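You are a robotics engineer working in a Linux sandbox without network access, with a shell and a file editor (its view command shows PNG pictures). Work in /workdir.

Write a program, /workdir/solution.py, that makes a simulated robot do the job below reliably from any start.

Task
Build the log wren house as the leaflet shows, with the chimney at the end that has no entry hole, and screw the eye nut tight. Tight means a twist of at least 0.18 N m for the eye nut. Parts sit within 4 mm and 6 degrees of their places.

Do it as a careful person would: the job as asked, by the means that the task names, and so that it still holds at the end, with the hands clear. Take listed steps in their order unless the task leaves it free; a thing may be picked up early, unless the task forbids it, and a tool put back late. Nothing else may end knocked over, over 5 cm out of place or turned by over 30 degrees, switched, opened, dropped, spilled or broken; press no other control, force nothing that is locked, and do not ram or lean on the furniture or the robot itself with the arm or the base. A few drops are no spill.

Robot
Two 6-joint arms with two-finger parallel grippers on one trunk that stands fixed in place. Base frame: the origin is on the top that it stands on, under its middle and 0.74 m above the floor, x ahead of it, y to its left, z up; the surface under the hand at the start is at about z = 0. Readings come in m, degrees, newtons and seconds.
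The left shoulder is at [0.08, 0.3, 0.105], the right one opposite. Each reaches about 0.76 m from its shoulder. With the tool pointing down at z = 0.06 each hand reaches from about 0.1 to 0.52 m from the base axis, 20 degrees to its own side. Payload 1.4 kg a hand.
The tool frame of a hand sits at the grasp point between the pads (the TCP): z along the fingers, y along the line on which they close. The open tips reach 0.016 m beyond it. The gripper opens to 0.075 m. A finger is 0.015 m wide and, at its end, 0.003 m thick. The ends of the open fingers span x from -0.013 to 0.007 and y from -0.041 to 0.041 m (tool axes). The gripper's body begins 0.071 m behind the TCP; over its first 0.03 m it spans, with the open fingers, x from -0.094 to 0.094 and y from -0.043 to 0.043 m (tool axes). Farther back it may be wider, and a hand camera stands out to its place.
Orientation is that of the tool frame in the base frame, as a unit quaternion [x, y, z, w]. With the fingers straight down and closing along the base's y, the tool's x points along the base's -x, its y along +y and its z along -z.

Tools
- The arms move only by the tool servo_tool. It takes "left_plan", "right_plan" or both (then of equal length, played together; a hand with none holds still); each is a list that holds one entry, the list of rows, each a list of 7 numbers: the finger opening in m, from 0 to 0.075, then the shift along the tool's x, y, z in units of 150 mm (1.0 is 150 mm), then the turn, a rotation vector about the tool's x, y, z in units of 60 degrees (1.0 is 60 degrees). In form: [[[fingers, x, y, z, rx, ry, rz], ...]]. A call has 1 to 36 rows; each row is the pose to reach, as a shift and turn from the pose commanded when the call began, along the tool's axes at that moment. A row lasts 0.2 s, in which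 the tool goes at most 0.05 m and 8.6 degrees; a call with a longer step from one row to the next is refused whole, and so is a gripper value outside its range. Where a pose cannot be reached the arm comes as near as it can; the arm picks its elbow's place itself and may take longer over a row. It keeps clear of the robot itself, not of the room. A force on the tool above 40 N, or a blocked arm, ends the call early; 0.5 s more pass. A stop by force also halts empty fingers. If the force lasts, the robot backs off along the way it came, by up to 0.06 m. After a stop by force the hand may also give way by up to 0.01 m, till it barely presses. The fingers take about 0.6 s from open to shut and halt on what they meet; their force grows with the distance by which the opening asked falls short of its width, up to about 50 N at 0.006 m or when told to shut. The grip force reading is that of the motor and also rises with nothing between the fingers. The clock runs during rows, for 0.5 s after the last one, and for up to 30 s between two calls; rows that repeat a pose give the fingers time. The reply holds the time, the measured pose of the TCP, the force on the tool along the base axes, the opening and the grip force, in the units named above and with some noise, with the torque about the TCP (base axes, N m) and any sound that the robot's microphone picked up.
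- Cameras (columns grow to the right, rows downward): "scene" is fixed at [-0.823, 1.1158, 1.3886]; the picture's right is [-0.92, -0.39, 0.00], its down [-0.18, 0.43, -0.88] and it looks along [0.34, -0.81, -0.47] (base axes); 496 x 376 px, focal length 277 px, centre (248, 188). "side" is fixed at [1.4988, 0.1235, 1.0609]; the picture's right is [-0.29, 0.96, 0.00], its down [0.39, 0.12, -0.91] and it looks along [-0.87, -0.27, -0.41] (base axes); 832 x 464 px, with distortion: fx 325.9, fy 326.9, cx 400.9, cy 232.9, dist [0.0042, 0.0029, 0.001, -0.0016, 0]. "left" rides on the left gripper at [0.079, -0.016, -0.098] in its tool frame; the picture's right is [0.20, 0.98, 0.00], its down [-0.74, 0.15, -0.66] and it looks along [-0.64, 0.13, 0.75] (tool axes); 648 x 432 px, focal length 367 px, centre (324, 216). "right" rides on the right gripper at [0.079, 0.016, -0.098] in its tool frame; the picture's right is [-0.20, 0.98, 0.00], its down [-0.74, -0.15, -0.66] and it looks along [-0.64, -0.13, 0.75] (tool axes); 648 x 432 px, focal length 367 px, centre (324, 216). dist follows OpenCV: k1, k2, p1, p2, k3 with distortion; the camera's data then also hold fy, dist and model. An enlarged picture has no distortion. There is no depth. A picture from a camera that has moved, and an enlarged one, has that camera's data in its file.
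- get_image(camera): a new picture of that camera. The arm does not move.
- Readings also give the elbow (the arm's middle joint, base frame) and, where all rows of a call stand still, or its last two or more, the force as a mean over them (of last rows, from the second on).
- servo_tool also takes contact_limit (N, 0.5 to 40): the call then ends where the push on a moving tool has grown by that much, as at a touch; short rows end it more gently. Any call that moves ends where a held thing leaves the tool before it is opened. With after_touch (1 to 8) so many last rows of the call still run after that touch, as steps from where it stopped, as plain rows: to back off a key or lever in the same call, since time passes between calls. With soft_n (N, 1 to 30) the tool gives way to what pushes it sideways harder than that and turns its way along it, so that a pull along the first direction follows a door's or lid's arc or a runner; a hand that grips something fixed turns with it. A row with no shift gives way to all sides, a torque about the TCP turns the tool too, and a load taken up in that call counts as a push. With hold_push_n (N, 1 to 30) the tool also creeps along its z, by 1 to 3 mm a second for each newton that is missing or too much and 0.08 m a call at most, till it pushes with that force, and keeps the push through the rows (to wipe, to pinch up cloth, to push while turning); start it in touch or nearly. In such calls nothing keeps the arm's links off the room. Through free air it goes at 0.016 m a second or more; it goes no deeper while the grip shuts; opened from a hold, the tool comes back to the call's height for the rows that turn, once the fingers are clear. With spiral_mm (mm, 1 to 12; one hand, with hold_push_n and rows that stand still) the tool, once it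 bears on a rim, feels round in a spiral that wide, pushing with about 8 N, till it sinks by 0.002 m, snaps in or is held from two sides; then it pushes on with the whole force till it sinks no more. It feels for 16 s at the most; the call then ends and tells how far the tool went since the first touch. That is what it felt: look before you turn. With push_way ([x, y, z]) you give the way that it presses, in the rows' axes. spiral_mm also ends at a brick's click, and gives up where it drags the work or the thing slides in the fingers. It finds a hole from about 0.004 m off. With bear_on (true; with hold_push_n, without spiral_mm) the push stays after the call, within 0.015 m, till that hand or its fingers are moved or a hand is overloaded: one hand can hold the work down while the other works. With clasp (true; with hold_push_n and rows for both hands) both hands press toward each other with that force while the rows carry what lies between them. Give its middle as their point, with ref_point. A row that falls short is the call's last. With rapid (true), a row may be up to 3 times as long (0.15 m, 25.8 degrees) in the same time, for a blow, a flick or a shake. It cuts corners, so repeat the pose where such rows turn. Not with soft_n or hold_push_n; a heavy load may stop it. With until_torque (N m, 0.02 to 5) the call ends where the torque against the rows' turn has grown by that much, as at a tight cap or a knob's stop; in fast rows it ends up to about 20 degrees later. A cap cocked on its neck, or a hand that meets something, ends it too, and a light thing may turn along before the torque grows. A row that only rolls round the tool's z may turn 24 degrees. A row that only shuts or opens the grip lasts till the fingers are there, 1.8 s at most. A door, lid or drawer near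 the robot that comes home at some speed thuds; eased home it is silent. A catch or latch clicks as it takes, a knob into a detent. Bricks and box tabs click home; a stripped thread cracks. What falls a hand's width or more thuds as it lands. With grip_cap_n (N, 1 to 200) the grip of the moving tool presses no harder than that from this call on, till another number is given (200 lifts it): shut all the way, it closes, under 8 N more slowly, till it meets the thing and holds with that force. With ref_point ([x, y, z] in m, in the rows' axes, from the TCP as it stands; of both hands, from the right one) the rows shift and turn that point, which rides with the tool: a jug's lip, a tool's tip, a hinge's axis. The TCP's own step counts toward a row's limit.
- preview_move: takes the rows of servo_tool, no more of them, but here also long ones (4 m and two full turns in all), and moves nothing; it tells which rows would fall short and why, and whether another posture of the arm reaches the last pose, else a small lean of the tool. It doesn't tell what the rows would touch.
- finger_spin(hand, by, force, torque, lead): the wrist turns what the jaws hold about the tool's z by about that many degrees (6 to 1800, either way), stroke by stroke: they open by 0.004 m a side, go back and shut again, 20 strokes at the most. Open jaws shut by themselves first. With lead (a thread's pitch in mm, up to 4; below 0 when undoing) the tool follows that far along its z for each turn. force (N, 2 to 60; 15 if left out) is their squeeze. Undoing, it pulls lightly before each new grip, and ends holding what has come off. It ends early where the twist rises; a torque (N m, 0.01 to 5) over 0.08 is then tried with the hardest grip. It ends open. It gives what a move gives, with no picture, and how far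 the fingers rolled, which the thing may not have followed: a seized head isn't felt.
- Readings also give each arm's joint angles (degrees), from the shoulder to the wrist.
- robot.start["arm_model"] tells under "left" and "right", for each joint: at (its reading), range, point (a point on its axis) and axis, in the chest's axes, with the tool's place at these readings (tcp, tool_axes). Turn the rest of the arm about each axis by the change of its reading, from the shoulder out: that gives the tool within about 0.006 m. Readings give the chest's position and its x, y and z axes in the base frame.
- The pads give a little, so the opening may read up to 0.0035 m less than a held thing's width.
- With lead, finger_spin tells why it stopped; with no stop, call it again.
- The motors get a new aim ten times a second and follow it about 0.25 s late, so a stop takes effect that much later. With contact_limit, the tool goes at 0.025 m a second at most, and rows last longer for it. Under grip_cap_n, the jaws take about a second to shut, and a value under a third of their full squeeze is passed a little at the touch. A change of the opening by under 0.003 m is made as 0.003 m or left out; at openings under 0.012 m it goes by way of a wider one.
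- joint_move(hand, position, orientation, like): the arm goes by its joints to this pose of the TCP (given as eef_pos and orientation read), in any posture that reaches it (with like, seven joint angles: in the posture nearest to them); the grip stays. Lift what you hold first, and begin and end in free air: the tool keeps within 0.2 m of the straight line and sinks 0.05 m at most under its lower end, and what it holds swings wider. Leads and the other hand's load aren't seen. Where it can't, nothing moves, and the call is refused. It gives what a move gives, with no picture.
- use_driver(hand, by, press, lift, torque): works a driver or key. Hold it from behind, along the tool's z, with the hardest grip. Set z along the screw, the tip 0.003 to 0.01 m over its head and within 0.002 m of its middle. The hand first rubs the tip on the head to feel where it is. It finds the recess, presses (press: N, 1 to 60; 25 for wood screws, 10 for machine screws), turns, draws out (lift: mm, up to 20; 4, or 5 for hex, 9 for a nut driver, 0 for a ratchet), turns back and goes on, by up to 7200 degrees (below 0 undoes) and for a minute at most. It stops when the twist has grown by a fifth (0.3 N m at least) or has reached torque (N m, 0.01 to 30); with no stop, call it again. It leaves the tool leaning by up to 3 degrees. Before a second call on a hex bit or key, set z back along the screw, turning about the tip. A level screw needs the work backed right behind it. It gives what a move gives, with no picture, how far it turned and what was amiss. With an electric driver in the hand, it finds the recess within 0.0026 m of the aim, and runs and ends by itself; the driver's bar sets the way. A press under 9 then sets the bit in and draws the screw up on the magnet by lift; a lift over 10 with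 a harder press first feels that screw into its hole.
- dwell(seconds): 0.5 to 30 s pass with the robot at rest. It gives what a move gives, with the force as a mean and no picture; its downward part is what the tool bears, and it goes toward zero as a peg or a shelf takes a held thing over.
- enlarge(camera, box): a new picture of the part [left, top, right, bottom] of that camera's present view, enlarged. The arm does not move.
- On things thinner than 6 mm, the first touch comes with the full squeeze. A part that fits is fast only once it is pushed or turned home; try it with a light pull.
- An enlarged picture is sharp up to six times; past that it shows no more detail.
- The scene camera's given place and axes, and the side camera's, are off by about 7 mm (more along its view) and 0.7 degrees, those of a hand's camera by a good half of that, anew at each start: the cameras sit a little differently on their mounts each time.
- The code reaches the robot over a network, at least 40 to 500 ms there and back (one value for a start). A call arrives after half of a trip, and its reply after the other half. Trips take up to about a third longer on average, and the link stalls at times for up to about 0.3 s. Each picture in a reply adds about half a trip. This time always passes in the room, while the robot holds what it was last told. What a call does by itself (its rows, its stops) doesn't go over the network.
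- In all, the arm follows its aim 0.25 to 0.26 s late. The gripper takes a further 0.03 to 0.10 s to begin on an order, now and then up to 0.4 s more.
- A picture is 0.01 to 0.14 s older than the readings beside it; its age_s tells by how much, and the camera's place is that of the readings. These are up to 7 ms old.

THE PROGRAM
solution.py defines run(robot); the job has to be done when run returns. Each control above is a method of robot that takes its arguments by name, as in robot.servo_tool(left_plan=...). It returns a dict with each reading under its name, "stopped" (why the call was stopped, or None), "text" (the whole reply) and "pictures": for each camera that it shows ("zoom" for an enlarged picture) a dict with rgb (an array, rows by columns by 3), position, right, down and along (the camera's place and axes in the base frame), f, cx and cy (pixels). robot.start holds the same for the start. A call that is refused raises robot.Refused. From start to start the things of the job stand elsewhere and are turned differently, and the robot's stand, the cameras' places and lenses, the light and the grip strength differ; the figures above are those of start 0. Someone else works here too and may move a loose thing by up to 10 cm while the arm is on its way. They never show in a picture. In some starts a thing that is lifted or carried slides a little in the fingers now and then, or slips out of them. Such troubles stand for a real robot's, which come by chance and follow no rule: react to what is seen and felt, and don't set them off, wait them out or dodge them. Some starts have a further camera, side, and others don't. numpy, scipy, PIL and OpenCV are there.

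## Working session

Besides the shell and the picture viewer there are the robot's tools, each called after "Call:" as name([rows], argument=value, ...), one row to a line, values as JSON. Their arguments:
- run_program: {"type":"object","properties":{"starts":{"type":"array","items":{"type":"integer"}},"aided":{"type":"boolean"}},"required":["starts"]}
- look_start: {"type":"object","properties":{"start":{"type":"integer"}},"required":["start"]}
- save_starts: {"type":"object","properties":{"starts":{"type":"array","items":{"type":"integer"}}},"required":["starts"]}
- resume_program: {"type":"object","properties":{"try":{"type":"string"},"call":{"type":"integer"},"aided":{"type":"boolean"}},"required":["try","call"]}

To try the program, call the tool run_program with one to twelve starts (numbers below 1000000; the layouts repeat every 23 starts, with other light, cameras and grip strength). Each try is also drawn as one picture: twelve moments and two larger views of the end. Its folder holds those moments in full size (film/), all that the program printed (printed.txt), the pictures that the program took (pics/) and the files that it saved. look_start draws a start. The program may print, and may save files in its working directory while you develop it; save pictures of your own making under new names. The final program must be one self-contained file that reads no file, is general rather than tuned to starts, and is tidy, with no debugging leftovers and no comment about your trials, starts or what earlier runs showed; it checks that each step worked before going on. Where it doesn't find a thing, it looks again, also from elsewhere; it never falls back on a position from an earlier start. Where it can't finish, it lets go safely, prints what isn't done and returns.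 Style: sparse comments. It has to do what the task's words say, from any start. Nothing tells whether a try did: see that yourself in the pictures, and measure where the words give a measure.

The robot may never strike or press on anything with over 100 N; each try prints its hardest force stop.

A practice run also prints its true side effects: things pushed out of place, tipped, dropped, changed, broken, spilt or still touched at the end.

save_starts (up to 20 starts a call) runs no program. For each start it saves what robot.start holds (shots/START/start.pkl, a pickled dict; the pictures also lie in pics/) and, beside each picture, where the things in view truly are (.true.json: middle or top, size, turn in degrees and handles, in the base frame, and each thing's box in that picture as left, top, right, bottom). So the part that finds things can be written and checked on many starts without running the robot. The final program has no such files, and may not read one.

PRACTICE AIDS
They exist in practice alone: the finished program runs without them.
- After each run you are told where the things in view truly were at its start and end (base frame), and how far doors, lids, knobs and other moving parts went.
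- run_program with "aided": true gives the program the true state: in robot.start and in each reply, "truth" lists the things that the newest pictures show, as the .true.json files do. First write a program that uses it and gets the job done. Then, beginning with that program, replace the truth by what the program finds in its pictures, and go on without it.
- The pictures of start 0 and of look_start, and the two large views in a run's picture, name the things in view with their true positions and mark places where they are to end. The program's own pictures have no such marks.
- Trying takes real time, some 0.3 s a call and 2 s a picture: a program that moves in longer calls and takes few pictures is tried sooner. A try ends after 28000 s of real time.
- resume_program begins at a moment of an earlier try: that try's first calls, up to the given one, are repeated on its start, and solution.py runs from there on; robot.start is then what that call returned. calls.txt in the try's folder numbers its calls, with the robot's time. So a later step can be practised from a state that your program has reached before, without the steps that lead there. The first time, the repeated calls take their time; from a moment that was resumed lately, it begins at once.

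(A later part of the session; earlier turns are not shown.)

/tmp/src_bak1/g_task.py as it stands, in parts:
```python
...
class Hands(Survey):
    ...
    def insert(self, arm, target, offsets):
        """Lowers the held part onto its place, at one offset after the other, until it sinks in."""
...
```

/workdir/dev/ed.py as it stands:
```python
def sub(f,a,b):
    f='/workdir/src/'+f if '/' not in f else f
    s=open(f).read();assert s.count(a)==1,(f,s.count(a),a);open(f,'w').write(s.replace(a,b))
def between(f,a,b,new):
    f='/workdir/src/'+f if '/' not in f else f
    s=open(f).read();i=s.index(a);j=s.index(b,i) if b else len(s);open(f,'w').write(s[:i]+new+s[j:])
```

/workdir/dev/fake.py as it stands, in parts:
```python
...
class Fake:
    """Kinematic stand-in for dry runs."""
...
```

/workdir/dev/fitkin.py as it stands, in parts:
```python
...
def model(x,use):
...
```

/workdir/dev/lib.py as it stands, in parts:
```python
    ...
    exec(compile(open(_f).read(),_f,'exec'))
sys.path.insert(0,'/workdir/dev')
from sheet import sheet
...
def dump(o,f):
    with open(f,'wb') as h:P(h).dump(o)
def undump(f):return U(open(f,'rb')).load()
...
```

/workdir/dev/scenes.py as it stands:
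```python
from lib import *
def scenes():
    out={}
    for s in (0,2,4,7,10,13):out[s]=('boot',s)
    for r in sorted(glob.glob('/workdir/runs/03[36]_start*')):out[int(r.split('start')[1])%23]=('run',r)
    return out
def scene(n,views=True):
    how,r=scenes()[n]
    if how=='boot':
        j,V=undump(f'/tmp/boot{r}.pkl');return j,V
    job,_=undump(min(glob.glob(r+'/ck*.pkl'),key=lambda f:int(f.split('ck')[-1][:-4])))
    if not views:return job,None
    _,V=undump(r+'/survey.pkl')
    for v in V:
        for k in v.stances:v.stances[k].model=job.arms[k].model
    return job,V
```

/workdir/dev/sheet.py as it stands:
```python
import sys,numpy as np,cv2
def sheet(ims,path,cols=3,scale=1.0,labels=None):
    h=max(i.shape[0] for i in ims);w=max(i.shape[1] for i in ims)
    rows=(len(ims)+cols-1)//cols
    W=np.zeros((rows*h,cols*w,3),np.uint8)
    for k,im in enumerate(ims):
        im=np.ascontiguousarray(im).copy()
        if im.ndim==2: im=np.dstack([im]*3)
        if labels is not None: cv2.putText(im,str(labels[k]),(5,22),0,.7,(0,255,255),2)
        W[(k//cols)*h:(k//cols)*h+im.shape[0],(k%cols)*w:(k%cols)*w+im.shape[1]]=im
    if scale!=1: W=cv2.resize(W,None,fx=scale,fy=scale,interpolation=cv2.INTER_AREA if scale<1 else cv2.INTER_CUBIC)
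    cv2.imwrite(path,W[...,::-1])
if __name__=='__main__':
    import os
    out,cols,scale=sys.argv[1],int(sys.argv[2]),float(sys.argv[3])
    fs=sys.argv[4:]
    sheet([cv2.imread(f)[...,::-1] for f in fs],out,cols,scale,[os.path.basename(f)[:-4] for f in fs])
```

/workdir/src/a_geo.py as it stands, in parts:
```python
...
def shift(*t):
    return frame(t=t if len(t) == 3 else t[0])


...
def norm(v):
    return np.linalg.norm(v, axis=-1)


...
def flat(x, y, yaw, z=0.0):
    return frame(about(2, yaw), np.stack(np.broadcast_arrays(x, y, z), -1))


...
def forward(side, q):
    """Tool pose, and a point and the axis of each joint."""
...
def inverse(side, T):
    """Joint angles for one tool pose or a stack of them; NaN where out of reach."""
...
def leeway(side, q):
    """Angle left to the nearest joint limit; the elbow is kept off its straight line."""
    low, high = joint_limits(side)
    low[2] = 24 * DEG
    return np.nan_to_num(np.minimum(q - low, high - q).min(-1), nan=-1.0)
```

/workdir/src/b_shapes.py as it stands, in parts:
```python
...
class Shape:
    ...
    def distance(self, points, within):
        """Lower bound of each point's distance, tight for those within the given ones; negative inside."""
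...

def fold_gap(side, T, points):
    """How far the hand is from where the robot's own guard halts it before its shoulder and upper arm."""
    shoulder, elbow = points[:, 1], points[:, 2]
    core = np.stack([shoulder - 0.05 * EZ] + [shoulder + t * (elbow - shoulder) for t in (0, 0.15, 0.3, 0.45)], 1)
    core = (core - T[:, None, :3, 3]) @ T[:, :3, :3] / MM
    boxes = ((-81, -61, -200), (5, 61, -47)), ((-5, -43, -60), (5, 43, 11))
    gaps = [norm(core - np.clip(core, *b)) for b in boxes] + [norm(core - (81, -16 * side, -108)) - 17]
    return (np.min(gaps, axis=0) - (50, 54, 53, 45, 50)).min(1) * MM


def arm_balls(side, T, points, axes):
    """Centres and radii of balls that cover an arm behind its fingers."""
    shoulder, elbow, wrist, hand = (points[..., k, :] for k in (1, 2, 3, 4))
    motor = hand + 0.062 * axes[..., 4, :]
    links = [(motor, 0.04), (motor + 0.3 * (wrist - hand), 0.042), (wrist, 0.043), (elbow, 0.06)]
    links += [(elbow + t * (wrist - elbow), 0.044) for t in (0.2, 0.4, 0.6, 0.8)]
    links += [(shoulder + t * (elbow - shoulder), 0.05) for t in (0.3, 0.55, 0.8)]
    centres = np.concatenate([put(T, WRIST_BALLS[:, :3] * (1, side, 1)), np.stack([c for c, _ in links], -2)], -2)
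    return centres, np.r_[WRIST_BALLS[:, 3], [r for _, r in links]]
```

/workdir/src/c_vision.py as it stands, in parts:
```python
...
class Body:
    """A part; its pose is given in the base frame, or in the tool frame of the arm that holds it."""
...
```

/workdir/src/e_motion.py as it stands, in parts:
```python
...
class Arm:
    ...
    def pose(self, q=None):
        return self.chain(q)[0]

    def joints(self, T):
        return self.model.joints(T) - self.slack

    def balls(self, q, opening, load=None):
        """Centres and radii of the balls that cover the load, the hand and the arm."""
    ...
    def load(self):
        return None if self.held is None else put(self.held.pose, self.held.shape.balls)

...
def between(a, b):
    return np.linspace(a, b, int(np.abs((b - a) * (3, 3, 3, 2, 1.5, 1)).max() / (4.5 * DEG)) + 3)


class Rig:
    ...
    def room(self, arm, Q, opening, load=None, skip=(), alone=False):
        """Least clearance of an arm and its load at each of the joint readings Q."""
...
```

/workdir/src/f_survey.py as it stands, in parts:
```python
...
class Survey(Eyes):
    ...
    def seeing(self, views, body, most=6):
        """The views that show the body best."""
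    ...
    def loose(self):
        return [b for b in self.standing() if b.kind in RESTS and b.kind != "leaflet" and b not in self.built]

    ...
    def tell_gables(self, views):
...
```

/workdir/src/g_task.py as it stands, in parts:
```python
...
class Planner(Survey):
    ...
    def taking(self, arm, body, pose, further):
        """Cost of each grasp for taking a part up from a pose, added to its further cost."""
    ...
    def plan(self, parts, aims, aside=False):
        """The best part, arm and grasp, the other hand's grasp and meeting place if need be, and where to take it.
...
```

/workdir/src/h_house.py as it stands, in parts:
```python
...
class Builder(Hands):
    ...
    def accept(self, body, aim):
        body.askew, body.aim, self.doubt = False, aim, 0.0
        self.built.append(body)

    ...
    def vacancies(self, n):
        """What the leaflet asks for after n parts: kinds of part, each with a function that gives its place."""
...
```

```bash
cd /workdir; cat > /tmp/e1.py <<'E'
import sys;sys.path.insert(0,'/workdir/dev')
from ed import *
between('b_shapes.py','def fold_gap(','def arm_balls(','''def guard_gap(side, T, points):
    """How far the hand is from where the robot's own guard halts it before the trunk, a shoulder or its upper arm."""
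    shoulder, elbow = points[:, 1], points[:, 2]
    fixed = np.array([(0, 0, 50), (0, 0, 90), (60, -300 * side, 50), (60, -300 * side, 105)]) * MM
    core = [shoulder - 0.05 * EZ] + [shoulder + t * (elbow - shoulder) for t in (0, 0.15, 0.3, 0.45)]
    core = (np.stack(np.broadcast_arrays(*core, *fixed), 1) - T[:, None, :3, 3]) @ T[:, :3, :3] / MM
    boxes = ((-81, -61, -200), (5, 61, -47)), ((-5, -43, -60), (5, 43, 11))
    gaps = [norm(core - np.clip(core, *b)) for b in boxes] + [norm(core - (81, -16 * side, -108)) - 17]
    return (np.min(gaps, axis=0) - (50, 54, 53, 45, 50, 57, 42, 66, 75)).min(1) * MM


''')
sub('e_motion.py','fold_gap','guard_gap')
E
python /tmp/e1.py; cat > /tmp/g4.py <<'E'
import sys;sys.path.insert(0,'/workdir/dev')
from lib import *
from fake import Fake
D=pickle.load(open('/tmp/guardD.pkl','rb'));job=Job(Fake());arm=job.arms[1];arm.model.var.x*=0
import collections;by=collections.defaultdict(list)
for d in D:
    if d[0]==2:continue
    q=inverse(1,d[2])[None];g=guard_gap(1,*forward(1,q)[:2])[0]*1e3;job.arms[-1].q=d[4]
    r=job.room(arm,q,d[3],alone=True)[0]*1e3;r2=job.room(arm,q,d[3])[0]*1e3
    by[d[0],d[1]].append((g,r,r2))
    if d[1]!='free' and r>2:print(d[0],d[1][-12:],round(g),round(r),round(r2),(q[0]/DEG).round(),(d[2][:3,3]*1e3).round())
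for k,v in by.items():print(k,len(v),np.percentile(np.array(v)[:,0],[0,10,50,90,100]).round())
E
python /tmp/g4.py
```

```text
0 robot's body 24 3 3 [-120.  -28.  137.   41.   30.   35.] [ 41.  56. 124.]
0 robot's body 13 13 13 [-75.  35.  79.  50. -16. -94.] [  97. -190.   63.]
1 he other arm 23 20 -28 [-82.  62.  39.  77.  40.  48.] [ 258. -159.   60.]
1 he other arm 29 3 -10 [-85.  47.  78.  40.  57.  30.] [ 252. -135.   46.]
1 robot's body 5 5 5 [-74.  38.  76.  25. -39.  51.] [ 138. -258.   78.]
1 he other arm 21 21 -29 [-83.  54.  52.  64.  54.  35.] [ 269. -154.   94.]
(0, "the arm would meet the robot's body") 56 [-23. -14.  -4.  22.  42.]
(0, 'free') 118 [-42.   0.  37. 103. 142.]
(1, "the arm would meet the robot's body") 15 [-26. -20. -11.  13.  20.]
(1, 'the arm would meet the other arm') 116 [-33. -18. -10.  -2.  29.]
(1, 'free') 4 [-29. -29. -27. -24. -23.]
```

```bash
cd /workdir; cat > dev/tele.py <<'E'
from scenes import *
from fake import Fake
def load(n,seed=0):
    j,V=undump(f'/tmp/sv{n}.pkl')
    if j.missing:j,V=scene(n)
    job=Job(Fake())
    for k in job.arms:job.arms[k].model=j.arms[k].model
    job.bodies,job.base,job.cleats,job.table=j.bodies,j.base,j.cleats,j.table
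    for b in job.bodies:
        b.askew=False;b.aim=None
        if b.kind=='entry':b.kind,b.shape='plain',SHAPES['plain']
    job.fixtures+=[Body("easel", b.pose) for b in job.bodies if b.kind == "leaflet"];job.tell_gables(V);job.ready=True
    job.random=np.random.default_rng(seed)
    return job
if __name__=='__main__':
    for n in range(20):
        job=load(n);job.robot=None;dump(job,f'/tmp/scene{n}.pkl')
E
sed -i 's/if j.missing:j,V=scene(n)/if j.missing:j,V=scene(n)/' dev/tele.py; python dev/tele.py | grep -v holes; ls -la /tmp/scene0.pkl
cat > dev/t47.py <<'E'
from lib import *
from fake import Fake
import lib
for n in map(int,sys.argv[1:]):
    job=undump(f'/tmp/scene{n}.pkl');job.robot=Fake();costs=[]
    lib.note=lambda what,*a:costs.append(a[1]) if a[0]=='cost' else None
    def cost(*a,**k):
        try:p=job.plan(*a,**k)
        except Setback:return 'X',None
        return f'{costs[-1]:.0f}'+('R' if p[3] else '' if callable(p[4]) else 'd'),p
    line=[];small={k:[] for k in('nut','chimney')}
    for step in range(19):
        w=job.vacancies(step);kind=[k for k,_ in w if any(b.kind==k for b in job.loose())][0]
        if step in(0,2,4,6,8,10):
            for k in small:
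                b=[b for b in job.bodies if b.kind==k]
                small[k].append(f"{min(job.taking(a,b[0],b[0].pose,0).min() for a in job.arms.values()):.0f}")
        parts,aims=[b for b in job.loose() if b.kind==kind],[a for k,a in w if k==kind]
        c,p=cost(parts,aims);line.append(c)
        b=p[0] if p else parts[0];aim=p[4] if p and callable(p[4]) else aims[0]
        b.set(aim());job.accept(b,aim)
    print(n,' '.join(line),small,flush=True)
E
(python dev/t47.py 0 1 2 3 4 5 6 7 8 9 > /tmp/a.txt 2>&1 &); time python dev/t47.py 10 11 12 13 14 15 16 17 18 19 > /tmp/b.txt 2>&1; sleep 5; cat /tmp/a.txt /tmp/b.txt
```

```text
-rw-r--r-- 1 agent agent 47224 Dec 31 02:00 /tmp/scene0.pkl
0 2 3 2 2 2 3 2 2 3 4 3 8d 2 1 0 0 8d 2 9d {'nut': ['3', '3', '3', '3', '3', '3'], 'chimney': ['0', '0', '0', '0', '0', '0']}
1 2 3 2 2 2 3 2 2 3 4 3 7d 1 3 0 1 7d 2 4 {'nut': ['3', '3', '3', '3', '3', '3'], 'chimney': ['0', '0', '0', '0', '0', '0']}
2 2 3 2 2 2 3 2 2 2 4 3 4 5 1 0 0 10d 2 9d {'nut': ['3', '3', '3', '4', '4', '4'], 'chimney': ['0', '0', '0', '0', '0', '0']}
3 3 3 2 2 2 2 3 3 3 4 3 5 2 1 0 0 4 X 5 {'nut': ['3', '3', '3', '3', '3', '3'], 'chimney': ['inf', 'inf', 'inf', 'inf', 'inf', 'inf']}
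4 2 3 2 2 2 2 2 2 3 4 3 4 2 5 0 1 3 2 7 {'nut': ['3', '3', '3', '3', '3', '3'], 'chimney': ['0', '0', '0', '0', '0', '0']}
5 2 3 2 2 2 3 2 3 3 4 4 5 2 2 0 0 4 2 X {'nut': ['inf', 'inf', 'inf', 'inf', 'inf', 'inf'], 'chimney': ['0', '0', '0', '0', '0', '0']}
6 2 3 2 2 2 3 2 2 3 4 7 7d 2 2 0 0 4 2 9d {'nut': ['3', '4', '4', '4', '4', '4'], 'chimney': ['0', '0', '0', '0', '0', '0']}
7 2 3 2 2 2 3 3 3 3 4 3 7d 2 1 0 0 3 2 12d {'nut': ['3', '3', '3', '3', '3', '3'], 'chimney': ['0', '0', '0', '0', '0', '0']}
8 2 3 2 2 2 3 2 2 3 4 3 3 2 4 0 0 4 4d 5 {'nut': ['3', '3', '3', '3', '3', '3'], 'chimney': ['0', '0', '0', '0', '0', '0']}
9 2 3 2 2 2 3 2 2 3 4 3 7 2 1 0 0 4 2 9d {'nut': ['3', '3', '3', '3', '4', '4'], 'chimney': ['0', '0', '0', '0', '0', '0']}
10 2 3 2 2 2 3 2 2 3 4 3 7 2 1 0 0 4 4d 9d {'nut': ['3', '4', '4', '4', '4', '4'], 'chimney': ['0', '0', '0', '0', '0', '0']}
11 2 3 2 2 2 2 2 2 3 4 3 6 1 2 0 0 5 2 8d {'nut': ['3', '3', '3', '3', '3', '3'], 'chimney': ['1', '1', '1', '1', '1', '1']}
12 2 3 2 2 2 3 2 2 3 4 4 4 2 1 0 0 3 2 5 {'nut': ['3', '3', '3', '3', '3', '3'], 'chimney': ['0', '0', '0', '0', '0', '0']}
13 2 3 2 2 2 3 2 2 3 4 3 4 3 3 0 0 6 2 8d {'nut': ['4', '4', '4', '4', '4', '4'], 'chimney': ['0', '0', '0', '0', '0', '0']}
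14 2 3 2 2 2 3 2 3 3 4 3 7 2 6 0 0 4 2 9d {'nut': ['3', '3', '3', '4', '4', '4'], 'chimney': ['0', '0', '0', '0', '0', '0']}
15 3 3 2 2 2 3 3 4 3 7d 7 9d 2 6 0 0 4 2 8d {'nut': ['4', '4', '4', '4', '4', '4'], 'chimney': ['0', '0', '0', '0', '0', '0']}
16 2 3 2 2 2 3 2 2 2 4 3 7 2 1 0 0 4 2 8d {'nut': ['3', '3', '3', '3', '3', '3'], 'chimney': ['0', '0', '0', '0', '0', '0']}
17 2 2 2 2 2 2 2 2 2 3 3 4 1 2 0 0 7d 2 X {'nut': ['4', '4', '4', '5', '5', '5'], 'chimney': ['0', '0', '0', '0', '0', '0']}
18 2 3 2 2 2 3 2 2 2 3 3 8d 2 1 0 0 7d 2 9d {'nut': ['3', '3', '3', '3', '3', '3'], 'chimney': ['0', '0', '0', '0', '0', '0']}
19 2 3 2 2 2 3 2 2 2 4 3 6 2 1 0 0 4 3 X {'nut': ['inf', 'inf', 'inf', 'inf', 'inf', 'inf'], 'chimney': ['0', '0', '0', '0', '0', '0']}
real	1m21.427s
user	1m20.529s
sys	0m0.160s
```

```bash
cd /workdir; cat > dev/t48.py <<'E'
from lib import *
from fake import Fake
n,kind=int(sys.argv[1]),sys.argv[2]
job=undump(f'/tmp/scene{n}.pkl');job.robot=Fake();b=[b for b in job.bodies if b.kind==kind][0];H=HOLDS[kind];print(b.pose)
job.bodies=[o for o in job.bodies if o.kind!='log'];rows=[]
for arm in job.arms.values():
  for k in range(len(H.costs)):
    T=b.pose@H.reaches[k];Q=arm.model.joints(np.array([T,shift(LIFT*EZ)@T]));fr=leeway(arm.side,Q).min()/DEG
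    if fr<0 or T[2,2]>0:continue
    c,r=arm.balls(Q,H.openings[k]);d={o.kind:(o.shape.distance(put(inv(o.pose),c),r+.1)-r).min() for o in job.bodies+job.fixtures if o is not b}
    d['table']=(c[...,2]-r).min();d['guard']=guard_gap(arm.side,*forward(arm.side,Q)[:2]).min();d['all']=job.room(arm,Q,H.openings[k],skip=[b],alone=True).min()
    rows.append((d['all'],arm.name,k,round(fr),H.openings[k],T[:3,2],{k:round(v*1e3,1) for k,v in d.items() if v<.004}))
for r in sorted(rows,key=lambda r:-r[0])[:8]:print(*r[1:])
E
python dev/t48.py 3 chimney; python dev/t48.py 5 nut; python dev/t48.py 19 nut
cat > dev/t44.py <<'E'
from scenes import *
job,V=undump('/tmp/sv3.pkl');b=Body('chimney',flat(.09,.23,0));s=job.fixtures[0]
ims=[cv2.resize(v.rgb,None,fx=1.3,fy=1.3) for v in job.seeing(V,b,4)]
cv2.imwrite('/workdir/v/a.png',np.vstack([np.hstack(ims[:2])])[...,::-1])
E
python dev/t44.py
```

```text
[[ 0.99 -0.16  0.    0.13]
 [ 0.16  0.99  0.    0.24]
 [-0.   -0.    1.    0.  ]
 [ 0.    0.    0.    1.  ]]
left 8 13 0.040299999999999996 [-0.24 -0.04 -0.97] {'guard': np.float64(-3.9), 'all': np.float64(-3.9)}
left 112 4 0.040299999999999996 [-0.12  0.75 -0.66] {'nut': np.float64(2.8), 'stand': np.float64(-0.4), 'table': np.float64(-4.2), 'guard': np.float64(-3.2), 'all': np.float64(-4.2)}
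left 9 12 0.040299999999999996 [-0.35 -0.06 -0.93] {'guard': np.float64(-4.5), 'all': np.float64(-4.5)}
left 51 6 0.040299999999999996 [-0.1   0.66 -0.74] {'stand': np.float64(-0.8), 'guard': np.float64(-4.9), 'all': np.float64(-4.9)}
left 10 11 0.040299999999999996 [-0.46 -0.07 -0.88] {'guard': np.float64(-5.1), 'all': np.float64(-5.1)}
left 11 9 0.040299999999999996 [-0.57 -0.09 -0.82] {'guard': np.float64(-5.8), 'all': np.float64(-5.8)}
left 52 5 0.040299999999999996 [-0.75 -0.12 -0.66] {'table': np.float64(-4.3), 'guard': np.float64(-5.9), 'all': np.float64(-5.9)}
left 12 8 0.040299999999999996 [-0.66 -0.1  -0.74] {'guard': np.float64(-6.5), 'all': np.float64(-6.5)}
[[ 0.98  0.05  0.22  0.21]
 [ 0.22 -0.23 -0.95 -0.06]
 [ 0.01  0.97 -0.23  0.01]
 [ 0.    0.    0.    1.  ]]
right 6 38 0.037 [-0.12  0.55 -0.82] {'cleats': np.float64(-0.2), 'table': np.float64(3.6), 'all': np.float64(-0.2)}
left 42 42 0.037 [ 0.09 -0.35 -0.93] {'cleats': np.float64(-0.2), 'all': np.float64(-0.2)}
left 43 52 0.037 [ 0.11 -0.46 -0.88] {'cleats': np.float64(-0.2), 'table': np.float64(3.8), 'all': np.float64(-0.2)}
right 14 8 0.037 [ 0.09 -0.35 -0.93] {'cleats': np.float64(-0.2), 'chimney': np.float64(2.7), 'all': np.float64(-0.2)}
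right 7 42 0.037 [-0.1   0.45 -0.89] {'cleats': np.float64(-0.2), 'table': np.float64(3.8), 'all': np.float64(-0.2)}
right 8 39 0.037 [-0.07  0.34 -0.94] {'cleats': np.float64(-0.3), 'all': np.float64(-0.3)}
right 37 1 0.037 [-0.05  0.23 -0.97] {'cleats': np.float64(-0.4), 'all': np.float64(-0.4)}
right 9 35 0.037 [-0.05  0.23 -0.97] {'cleats': np.float64(-0.5), 'all': np.float64(-0.5)}
[[ 0.98 -0.05 -0.21  0.09]
 [-0.22 -0.23 -0.95 -0.03]
 [ 0.    0.97 -0.23  0.01]
 [ 0.    0.    0.    1.  ]]
left 92 0 0.049 [-0.41 -0.31 -0.86] {'table': np.float64(-2.7), 'guard': np.float64(1.2), 'all': np.float64(-2.7)}
left 107 40 0.049 [-0.41 -0.31 -0.86] {'table': np.float64(-2.9), 'guard': np.float64(0.3), 'all': np.float64(-2.9)}
left 108 28 0.049 [-0.27 -0.13 -0.95] {'table': np.float64(-2.2), 'guard': np.float64(-2.9), 'all': np.float64(-2.9)}
right 101 18 0.049 [-0.09  0.64 -0.76] {'stand': np.float64(0.5), 'table': np.float64(-3.3), 'guard': np.float64(3.6), 'all': np.float64(-3.3)}
left 124 1 0.049 [ 0.05  0.23 -0.97] {'stand': np.float64(-4.8), 'table': np.float64(-1.9), 'all': np.float64(-4.8)}
right 92 6 0.049 [-0.41 -0.31 -0.86] {'table': np.float64(-2.6), 'guard': np.float64(-5.2), 'all': np.float64(-5.2)}
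right 91 18 0.049 [-0.27 -0.13 -0.95] {'table': np.float64(-2.1), 'guard': np.float64(-5.6), 'all': np.float64(-5.6)}
right 94 17 0.049 [ 0.15  0.65 -0.75] {'stand': np.float64(-0.4), 'table': np.float64(-0.4), 'guard': np.float64(-6.1), 'all': np.float64(-6.1)}
```

View /workdir/v/a.png

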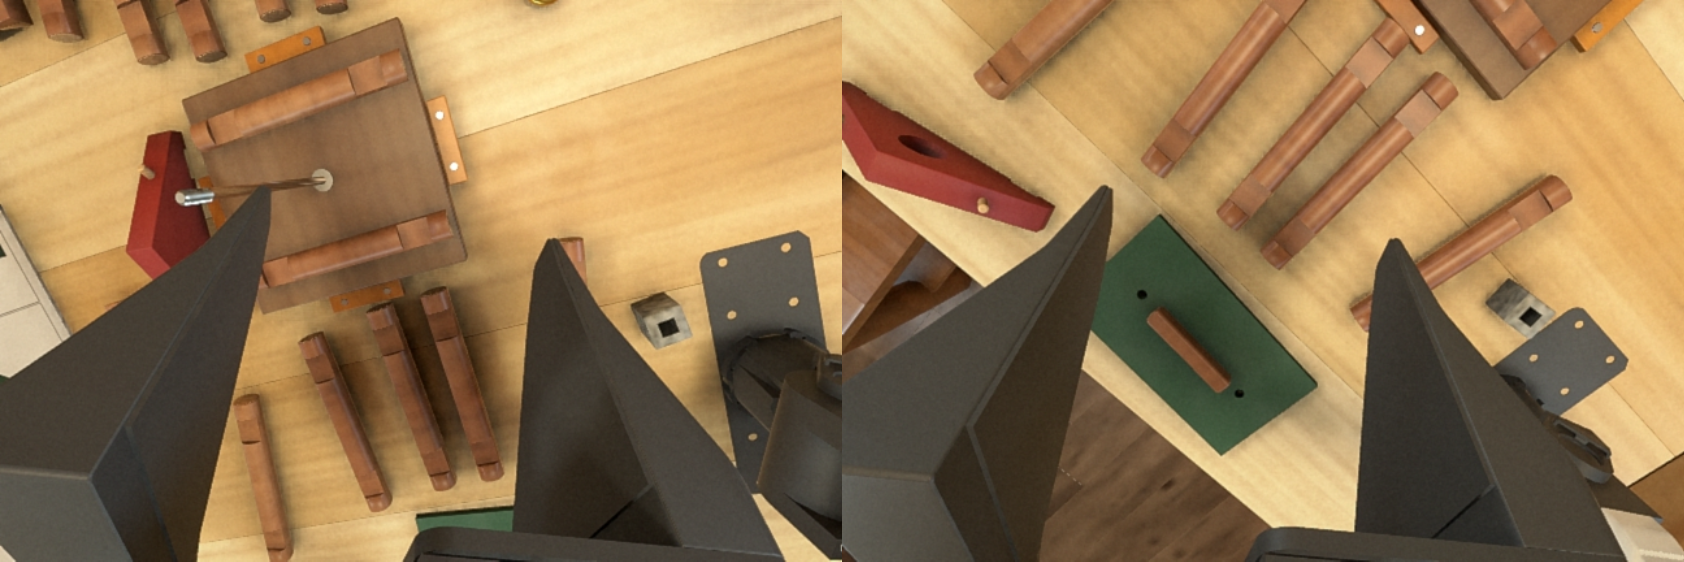

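```bash
cd /workdir; ls; wc -l src/*.py; cat src/a_geo.py src/b_shapes.py
```

```text
dev
pics
runs
shots
snap
solution.py
src
start0
v
   158 src/a_geo.py
   256 src/b_shapes.py
   343 src/c_vision.py
   159 src/d_detect.py
   274 src/e_motion.py
    66 src/f_look.py
   249 src/f_survey.py
   307 src/g_task.py
   372 src/h_house.py
  2184 total
"""Builds the log wren house with two arms, guided by their hand cameras."""
import copy
import itertools
import math
from functools import partial

import cv2
import numpy as np
from scipy.linalg import block_diag
from scipy.spatial import ConvexHull
from scipy.spatial.transform import Rotation

MM = 0.001
DEG = math.pi / 180
EX, EY, EZ = np.eye(3)
DOWN = np.diag([-1.0, 1.0, -1.0])


# ---------------------------------------------------------------- geometry

def rot(v):
    return cv2.Rodrigues(np.array(v, float))[0]


def rotvec(R):
    return Rotation.from_matrix(R[:3, :3]).as_rotvec()


def about(axis, angle):
    """Rotation about a coordinate axis, for one angle or a stack of them."""
    c, s = np.cos(angle), np.sin(angle)
    R, i, j = np.zeros(np.shape(angle) + (3, 3)), (axis + 1) % 3, (axis + 2) % 3
    R[..., axis, axis], R[..., i, i], R[..., j, j], R[..., j, i], R[..., i, j] = 1, c, c, s, -s
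    return R


def frame(R=np.eye(3), t=(0, 0, 0)):
    T = np.zeros(np.broadcast_shapes(np.shape(R)[:-2], np.shape(t)[:-1]) + (4, 4))
    T[..., :3, :3], T[..., :3, 3], T[..., 3, 3] = R, t, 1
    return T


def shift(*t):
    return frame(t=t if len(t) == 3 else t[0])


def turn(v):
    return frame(rot(v))


def inv(T):
    return frame(T[:3, :3].T, -T[:3, :3].T @ T[:3, 3])


def put(T, points):
    """Points moved by a pose; a stack of poses gives a stack of results."""
    t = T[..., :3, 3] if np.ndim(points) == 1 or T.ndim == 2 else T[..., None, :3, 3]
    return np.asarray(points) @ np.swapaxes(T[..., :3, :3], -1, -2) + t


def unit(v):
    v = np.asarray(v, float)
    return v / np.maximum(np.linalg.norm(v, axis=-1, keepdims=True), 1e-12)


def norm(v):
    return np.linalg.norm(v, axis=-1)


def cross(a, b):
    return np.stack([a[..., 1] * b[..., 2] - a[..., 2] * b[..., 1],
                     a[..., 2] * b[..., 0] - a[..., 0] * b[..., 2],
                     a[..., 0] * b[..., 1] - a[..., 1] * b[..., 0]], -1)


def wrap(a, period=2 * math.pi):
    return (a + period / 2) % period - period / 2


def yaw_of(T):
    return math.atan2(T[1, 0], T[0, 0])


def flat(x, y, yaw, z=0.0):
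    return frame(about(2, yaw), np.stack(np.broadcast_arrays(x, y, z), -1))


def blend(A, B, t):
    R = rot(t * rotvec(B[:3, :3] @ A[:3, :3].T)) @ A[:3, :3]
    return frame(R, A[:3, 3] + t * (B[:3, 3] - A[:3, 3]))


def gap(A, B):
    return norm(A[:3, 3] - B[:3, 3]), norm(rotvec(A[:3, :3] @ B[:3, :3].T))


def twists(T):
    """Base-frame twists of small shifts along and turns about the axes of T."""
    R = T[:3, :3]
    return np.block([[R, cross(T[:3, 3], R.T).T], [np.zeros((3, 3)), R]])


# ---------------------------------------------------------------- kinematics

UPPER, FORE, FORE_UP, WRIST = 0.264, 0.245, 0.060, 0.074
TCP_FROM_WRIST = np.array([0.044, 0.0, 0.1662])
TOOL_AHEAD = np.array([[0, 0, 1], [0, 1, 0], [-1, 0, 0]], float)


def joint_limits(side):
    base = (-173, 148) if side > 0 else (-148, 173)
    return np.array([base, (-88, 118), (2, 175), (-88, 88), (-88, 88), (-118, 118)]).T * DEG


def forward(side, q):
    """Tool pose, and a point and the axis of each joint."""
    q = np.moveaxis(q, -1, 0)
    R1 = about(2, q[0])
    R3 = R1 @ about(1, q[1] + q[2] - math.pi / 2)
    R4 = R3 @ about(1, q[3])
    R5 = R4 @ about(2, q[4])
    R = R5 @ about(0, q[5]) @ TOOL_AHEAD
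    p1 = R1[..., 2] * 0.105 + (0.06, 0.3 * side, 0)
    p2 = p1 + R1[..., 0] * 0.02
    p3 = p2 + UPPER * (R1 @ about(1, q[1]))[..., 2]
    p4 = p3 + R3 @ (FORE, 0, FORE_UP)
    p5 = p4 + WRIST * R4[..., 0]
    axes = np.stack([R1[..., 2], R1[..., 1], R1[..., 1], R1[..., 1], R4[..., 2], R5[..., 0]], -2)
    return frame(R, p5 + R @ TCP_FROM_WRIST), np.stack([p1, p2, p3, p4, p5, p5], -2), axes


def inverse(side, T):
    """Joint angles for one tool pose or a stack of them; NaN where out of reach."""
    R = T[..., :3, :3]
    w = T[..., :3, 3] - R @ TCP_FROM_WRIST - (0.06, 0.3 * side, 0.105)
    q1 = np.arctan2(w[..., 1], w[..., 0])
    c, s = np.cos(q1), np.sin(q1)
    out = R[..., 0, 2] * c + R[..., 1, 2] * s
    across = R[..., 1, :] * c[..., None] - R[..., 0, :] * s[..., None]
    pitch = wrap(np.arctan2(-R[..., 2, 2], out) - 1) + 1
    q5 = np.arcsin(np.clip(across[..., 2], -1, 1))
    q6 = np.arctan2(across[..., 0], across[..., 1])
    r = np.hypot(w[..., 0], w[..., 1]) - 0.02 - WRIST * np.cos(pitch)
    z = w[..., 2] + WRIST * np.sin(pitch)
    d, fore = np.hypot(r, z), math.hypot(FORE, FORE_UP)
    with np.errstate(invalid="ignore"):
        q2 = np.arctan2(r, z) - np.arccos((UPPER ** 2 + d * d - fore ** 2) / (2 * UPPER * d))
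        q3 = np.arccos((d * d - UPPER ** 2 - fore ** 2) / (2 * UPPER * fore)) + math.atan2(FORE_UP, FORE)
    return np.stack([q1, q2, q3, pitch - q2 - q3 + math.pi / 2, q5, q6], -1)


def leeway(side, q):
    """Angle left to the nearest joint limit; the elbow is kept off its straight line."""
    low, high = joint_limits(side)
    low[2] = 24 * DEG
    return np.nan_to_num(np.minimum(q - low, high - q).min(-1), nan=-1.0)


# ---------------------------------------------------------------- shapes of the parts

class Shape:
    """Convex pieces and marked lines (mm), sampled along their edges."""

    def __init__(self, pieces, marks=(), step=2.0):
        self.pieces = [np.array(p, float) * MM for p in pieces]
        self.planes, edges = [], []
        for k, V in enumerate(self.pieces):
            hull = ConvexHull(V)
            eq = hull.equations
            self.planes.append(eq[np.unique(eq.round(5) + 0.0, axis=0, return_index=True)[1]])
            for i, corners in enumerate(hull.simplices):
                for n, j in enumerate(hull.neighbors[i]):
                    if j > i and eq[i, :3] @ eq[j, :3] < 0.99999:
                        edges.append((*V[np.delete(corners, n)], eq[i, :3], eq[j, :3], k))
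        for line, normal in marks:
            line = np.array(line, float) * MM
            edges += [(a, b, unit(normal), unit(normal), -1) for a, b in zip(line, line[1:])]
        a, b, n1, n2, owner = map(np.array, zip(*edges))
        count = np.ceil(norm(b - a) / (step * MM) - 1e-6).astype(int)
        e = np.repeat(np.arange(len(a)), count)
        t = np.concatenate([(np.arange(n) + 0.5) / n for n in count])
        points = a[e] + t[:, None] * (b - a)[e]
        keep = np.ones(len(e), bool)
        for k, planes in enumerate(self.planes):
            buried = (points @ planes[:, :3].T + planes[:, 3]).max(1) < 2e-5
            keep &= ~buried | (owner[e] == k) | (owner[e] < 0)
        e = e[keep]
        self.points, self.along, self.n1, self.n2 = points[keep], unit(b - a)[e], n1[e], n2[e]
        self.crease = ((n1 * n2).sum(1) < 0.55)[e] | (owner[e] < 0)
        self.length = (norm(b - a) / count)[e]
        self.corners = np.vstack(self.pieces)
        self.low, self.high = self.corners.min(0), self.corners.max(0)
        self.middle = (self.low + self.high) / 2
        self.radius, self.long = norm(self.corners - self.middle).max(), np.eye(3)[np.argmax(self.high - self.low)]
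        self.balls = self.points[np.unique((self.points / (9 * MM)).round(), axis=0, return_index=True)[1]]
        self.bounds = np.c_[np.r_[np.eye(3), -np.eye(3)], np.r_[-self.high, self.low]]
        random = np.random.default_rng(0)
        run = np.cumsum(self.length * (self.points[:, 2] < 0.08))
        some = np.searchsorted(run, (np.arange(64) + random.random(64)) / 64 * run[-1])
        centres = np.array([p.mean(0) for p in self.pieces])[np.maximum(owner[e][some], 0)]
        skin, outward = self.points[some], unit(self.n1 + self.n2)[some]
        core = skin - 1.2 * MM * outward + (centres - skin) * 0.7 * random.random((64, 1)) ** 3
        self.probes = np.r_[core, skin + 7 * MM * outward]

    def distance(self, points, within):
        """Lower bound of each point's distance, tight for those within the given ones; negative inside."""
        d = np.abs(points - self.middle) - (self.high - self.low) / 2
        d = norm(np.maximum(d, 0)) + np.minimum(d.max(-1), 0)
        near = d < within
        if near.any():
            exact = np.min([(points[near] @ p[:, :3].T + p[:, 3]).max(-1) for p in self.planes], axis=0)
            d[near] = np.maximum(d[near], exact)
        return d


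def box(x, y, z):
    spans = [(-v / 2, v / 2) if np.isscalar(v) else v for v in (x, y, z)]
    return np.array(list(itertools.product(*spans)), float)


def circle(radius, n=16):
    t = np.arange(n + 1) * 2 * math.pi / n
    return radius * np.c_[np.cos(t), np.sin(t)]


def prism(outline, axis, *levels):
    return np.vstack([np.insert(np.array(outline, float), axis, v, axis=1) for v in levels])


def lathe(*rings):
    return np.vstack([prism(circle(r)[:-1], 2, z) for r, z in rings])


def square(side):
    return side / 2 * np.array([(-1, -1), (1, -1), (1, 1), (-1, 1), (-1, -1)])


DIM = dict(
    log_l=80, log_w=10.35, log_h=10.55, log_e=2.42, notch_c=55, notch_w=22.5, floor=5.35,
    base_x=84.65, base_y=84.55, base_z=14.9, sill_z=16.6, sill_c=55, rod_r=2.8, rod_z=180, washer=8,
    cleat_l=59.4, cleat_w=13.7, cleat_z=7.5, cleat_x=85.9, cleat_y=85.9,
    gable_l=79.6, gable_t=10.25, eave=12.4, apex=68.25, gable_n=5.5, gable_c=55, gable_w=22.5,
    peg_s=59.2, peg_r=3.05, peg_l=11.2, entry_z=30.7, entry_r=13.9,
    roof_l=90, roof_w=52.55, roof_t=5.6, handle_l=79.4, handle_w=13.5, handle_z=21.5, handle_y=0,
    hole_c=55.1, hole_y=0, hole_r=3.9,
    ridge_l=92.7, ridge_w=20.6, ridge_h=19.1, ridge_v=12.6, ridge_f=18.3, ridge_r=3.7, stub_x=58, stub_w=9.7,
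    stub_z=31, chimney_w=24.3, chimney_h=33.3, flue=11.2,
    collar_r=10.5, collar_h=10.9, ring_z=26.45, ring_r=13.45, wire=3.1,
    fz0=14, fz1=-12.4, fz2=-38, fz3=-54.6, fx0=6.3, fx4=6.6, fb0=-4.3, fb1=-30.3, fb2=-50, fi0=-0.4, fi4=3.6,
    fo0=2.9, fo1=7.5, fo2=18.1, fo3=25)


def log_pieces(d, bottom=None):
    def outline(z):
        y = d["log_w"] * np.maximum(1 - np.abs(z / d["log_h"]) ** d["log_e"], 0) ** (1 / d["log_e"])
        return np.r_[np.c_[y, z], np.c_[-y, z]]
    half = np.r_[0.45 * d["floor"], d["floor"], d["log_h"] * np.array([0.68, 0.82, 0.92, 0.98, 1.0])]
    z = np.r_[0.0, half, -half] if bottom is None else np.r_[half, bottom]
    full, band = outline(z), outline(z[np.abs(z) <= d["floor"]])
    inner, outer = d["notch_c"] - d["notch_w"] / 2, d["notch_c"] + d["notch_w"] / 2
    pieces, marks, w = [prism(full, 0, -inner, inner)], [], outline(half[1:2])[0, 0]
    for s in (1, -1):
        pieces += [prism(band, 0, s * inner, s * outer), prism(full, 0, s * outer, s * d["log_l"])]
        for x, up in itertools.product((inner, outer), (1, -1) if bottom is None else (1,)):
            marks.append(([(s * x, -w, up * d["floor"]), (s * x, w, up * d["floor"])], EZ * up))
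    return pieces, marks


def base_pieces(d):
    pieces = [box(2 * d["base_x"], 2 * d["base_y"], (0, d["base_z"])),
              lathe((d["rod_r"], d["base_z"]), (d["rod_r"], d["rod_z"] - 1.5), (d["rod_r"] - 1, d["rod_z"]))]
    marks = [(prism(circle(d["washer"]), 2, d["base_z"] + 1), EZ)]
    for s in (1, -1):
        at = np.array([0, s * d["sill_c"], d["sill_z"]])
        sill, lines = log_pieces(d, bottom=d["base_z"] - d["sill_z"])
        pieces += [p + at for p in sill]
        marks += [(line + at, normal) for line, normal in lines]
    return pieces, marks


def plate_pieces(d):
    return base_pieces(d)[0][:1] + cleat_pieces(d)[0], []


def cleat_pieces(d):
    out, z = np.array([0, d["cleat_w"]]), (0, d["cleat_z"])
    return [p for s in (1, -1) for p in (box(s * (d["cleat_x"] + out), d["cleat_l"], z),
                                         box(d["cleat_l"], s * (d["cleat_y"] + out), z))], []


def gable_pieces(d, entry):
    end, n, t = d["gable_l"], d["gable_n"], d["gable_t"]
    inner, outer = d["gable_c"] - d["gable_w"] / 2, d["gable_c"] + d["gable_w"] / 2
    slope = math.atan2(d["apex"] - d["eave"], end)
    pieces = [prism([(-end, n), (end, n), (end, d["eave"]), (0, d["apex"]), (-end, d["eave"])], 1, -t, t),
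              box(2 * inner, 2 * t, (0, n))]
    marks = []
    for s in (1, -1):
        peg = lathe((d["peg_r"], 0), (d["peg_r"], d["peg_l"] - 0.8), (d["peg_r"] - 0.8, d["peg_l"]))
        pieces += [box((s * outer, s * end), 2 * t, (0, n)),
                   (peg + EX * s * d["peg_s"]) @ rot(EY * s * slope).T + EZ * d["apex"]]
        if entry:
            marks.append((prism(circle(d["entry_r"], 24) + (0, d["entry_z"]), 1, s * t), EY * s))
    return pieces, marks


def roof_pieces(d):
    w, z = d["handle_w"] / 2, d["handle_z"]
    section = np.array([(s * y, h) for s in (1, -1) for y, h in ((w, d["roof_t"]), (w, z - 2), (w - 2, z))])
    handle = prism(section + (d["handle_y"], 0), 0, -d["handle_l"] / 2, d["handle_l"] / 2)
    holes = [(prism(circle(d["hole_r"]) + (s * d["hole_c"], d["hole_y"]), 2, d["roof_t"]), EZ) for s in (1, -1)]
    return [box(2 * d["roof_l"], 2 * d["roof_w"], (0, d["roof_t"])), handle], holes


def ridge_pieces(d):
    w, h = d["ridge_w"], d["ridge_h"]
    halves = [prism([(0, d["ridge_v"]), (s * d["ridge_f"], 0), (s * w, 0), (s * w, h), (0, h)],
                    0, -d["ridge_l"], d["ridge_l"]) for s in (1, -1)]
    stub = box(d["stub_w"], d["stub_w"], (h, d["stub_z"])) + EX * d["stub_x"]
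    return halves + [stub], [(prism(circle(d["ridge_r"]), 2, h), EZ)]


def chimney_pieces(d):
    w, h = d["chimney_w"], d["chimney_h"]
    return [box(w, w, (0, h))], [(prism(square(d["flue"]), 2, z), EZ * s) for z, s in ((0, -1), (h, 1))]


def nut_pieces(d):
    r, h = d["collar_r"], d["collar_h"]
    wire = circle(d["wire"], 12)[:-1]
    hoops = [np.c_[c * (d["ring_r"] + wire[:, 0]), wire[:, 1], d["ring_z"] + s * (d["ring_r"] + wire[:, 0])]
             for c, s in circle(1)]
    collar = lathe((r - 0.8, 0), (r, 0.8), (r, h - 0.8), (r - 0.8, h))
    return [collar] + [np.r_[a, b] for a, b in zip(hoops, hoops[1:])], [(prism(circle(3.3), 2, 0), -EZ)]


def finger_pieces(d, side):
    def section(z, back, outer):
        t = (d["fz0"] - z) / 78
        front, inner = d["fx0"] + t * (d["fx4"] - d["fx0"]), d["fi0"] + t * (d["fi4"] - d["fi0"])
        return box((back, front), (side * inner, side * outer), (z, z))
    levels = [section(d["fz0"], d["fb0"], d["fo0"]), section(d["fz1"], d["fb1"], d["fo1"]),
              section(d["fz2"], d["fb2"], d["fo2"]), section(d["fz3"], -94, d["fo3"]), section(-62, -94, d["fo3"])]
    return [np.r_[a, b] for a, b in zip(levels, levels[1:])], []


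def robot_pieces(d):
    mast = [lathe((24, 0), (24, 700)), lathe((58, 0), (58, 22))]
    return mast + [box((-40, 48), (s * 205, s * 395), (0, 22)) + EX * 60 for s in (1, -1)], []


def leaflet_pieces(d, back):
    return [prism([(0, 0), (back, 0), (160, 261), (160, 262)], 1, -210, 210)], []


def unseen_pieces(d):
    """Where things may stand before the table has been looked at."""
    return [box((0, 750), 940, (0, 60)), box((260, 360), 100, (0, 185)), box((570, 800), 600, (0, 270))], []


BUILD = dict(leaflet=lambda d: leaflet_pieces(d, 1), easel=lambda d: leaflet_pieces(d, 300),
             board=lambda d: (roof_pieces(d)[0][:1], []), unseen=unseen_pieces, palm=lambda d: ([box((-95, 10), 128, (-86, -61))], []), stand=robot_pieces,
             finger1=lambda d: finger_pieces(d, 1), finger2=lambda d: finger_pieces(d, -1),
             log=log_pieces, base=base_pieces, plate=plate_pieces, cleats=cleat_pieces, roof=roof_pieces, ridge=ridge_pieces,
             plain=lambda d: gable_pieces(d, False), entry=lambda d: gable_pieces(d, True),
             chimney=chimney_pieces, nut=nut_pieces, site=lambda d: ([box(186, 194, (-10, 170))], []))
SHAPES = {kind: Shape(*build(DIM), step=1.0 if kind in ("nut", "chimney") else 2.0)
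          for kind, build in BUILD.items()}


def finger_balls():
    balls = []
    for z in (14.2, 10, 5, 0, -6, -12, -19, -27, -37, -50):
        back, inner, outer = (np.interp(z, (-55, -38, -12, 14), v) for v in (
            (-94, -52, -30.5, -4.5), (3, 2, 1, 0), (25, 18, 7.5, 3)))
        r = (outer - inner) / 2 + 0.3
        count = int((7 - back) / max(5, 1.6 * r)) + 1
        balls += [(x, (inner + outer) / 2, z, r) for x in np.linspace(back + r, 7 - r, count)]
    return np.array(balls) * MM


FINGER_BALLS = finger_balls()
PALM_BALLS = np.array([(x, y, -74, 14) for x in np.linspace(-84, -3, 6) for y in (-31, -10, 10, 31)]) * MM
WRIST_BALLS = np.array([(-44, 0, z, 31) for z in (-100, -130, -160, -185)] + [(-80, 0, -95, 19), (85, -16, -108, 17)]
                       + [(x, -0.15 * x - 3, 0.1 * x - 118, 7) for x in range(-8, 70, 12)]) * MM


def hand_balls(opening):
    finger = FINGER_BALLS + (0, opening / 2, 0, 0)
    return np.r_[finger, finger * (1, -1, 1, 1), PALM_BALLS]


def guard_gap(side, T, points):
    """How far the hand is from where the robot's own guard halts it before the trunk, a shoulder or its upper arm."""
    shoulder, elbow = points[:, 1], points[:, 2]
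    fixed = np.array([(0, 0, 50), (0, 0, 90), (60, -300 * side, 50), (60, -300 * side, 105)]) * MM
    core = [shoulder - 0.05 * EZ] + [shoulder + t * (elbow - shoulder) for t in (0, 0.15, 0.3, 0.45)]
    core = (np.stack(np.broadcast_arrays(*core, *fixed), 1) - T[:, None, :3, 3]) @ T[:, :3, :3] / MM
    boxes = ((-81, -61, -200), (5, 61, -47)), ((-5, -43, -60), (5, 43, 11))
    gaps = [norm(core - np.clip(core, *b)) for b in boxes] + [norm(core - (81, -16 * side, -108)) - 17]
    return (np.min(gaps, axis=0) - (50, 54, 53, 45, 50, 57, 42, 66, 75)).min(1) * MM


def arm_balls(side, T, points, axes):
    """Centres and radii of balls that cover an arm behind its fingers."""
    shoulder, elbow, wrist, hand = (points[..., k, :] for k in (1, 2, 3, 4))
    motor = hand + 0.062 * axes[..., 4, :]
    links = [(motor, 0.04), (motor + 0.3 * (wrist - hand), 0.042), (wrist, 0.043), (elbow, 0.06)]
    links += [(elbow + t * (wrist - elbow), 0.044) for t in (0.2, 0.4, 0.6, 0.8)]
    links += [(shoulder + t * (elbow - shoulder), 0.05) for t in (0.3, 0.55, 0.8)]
    centres = np.concatenate([put(T, WRIST_BALLS[:, :3] * (1, side, 1)), np.stack([c for c, _ in links], -2)], -2)
    return centres, np.r_[WRIST_BALLS[:, 3], [r for _, r in links]]
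```

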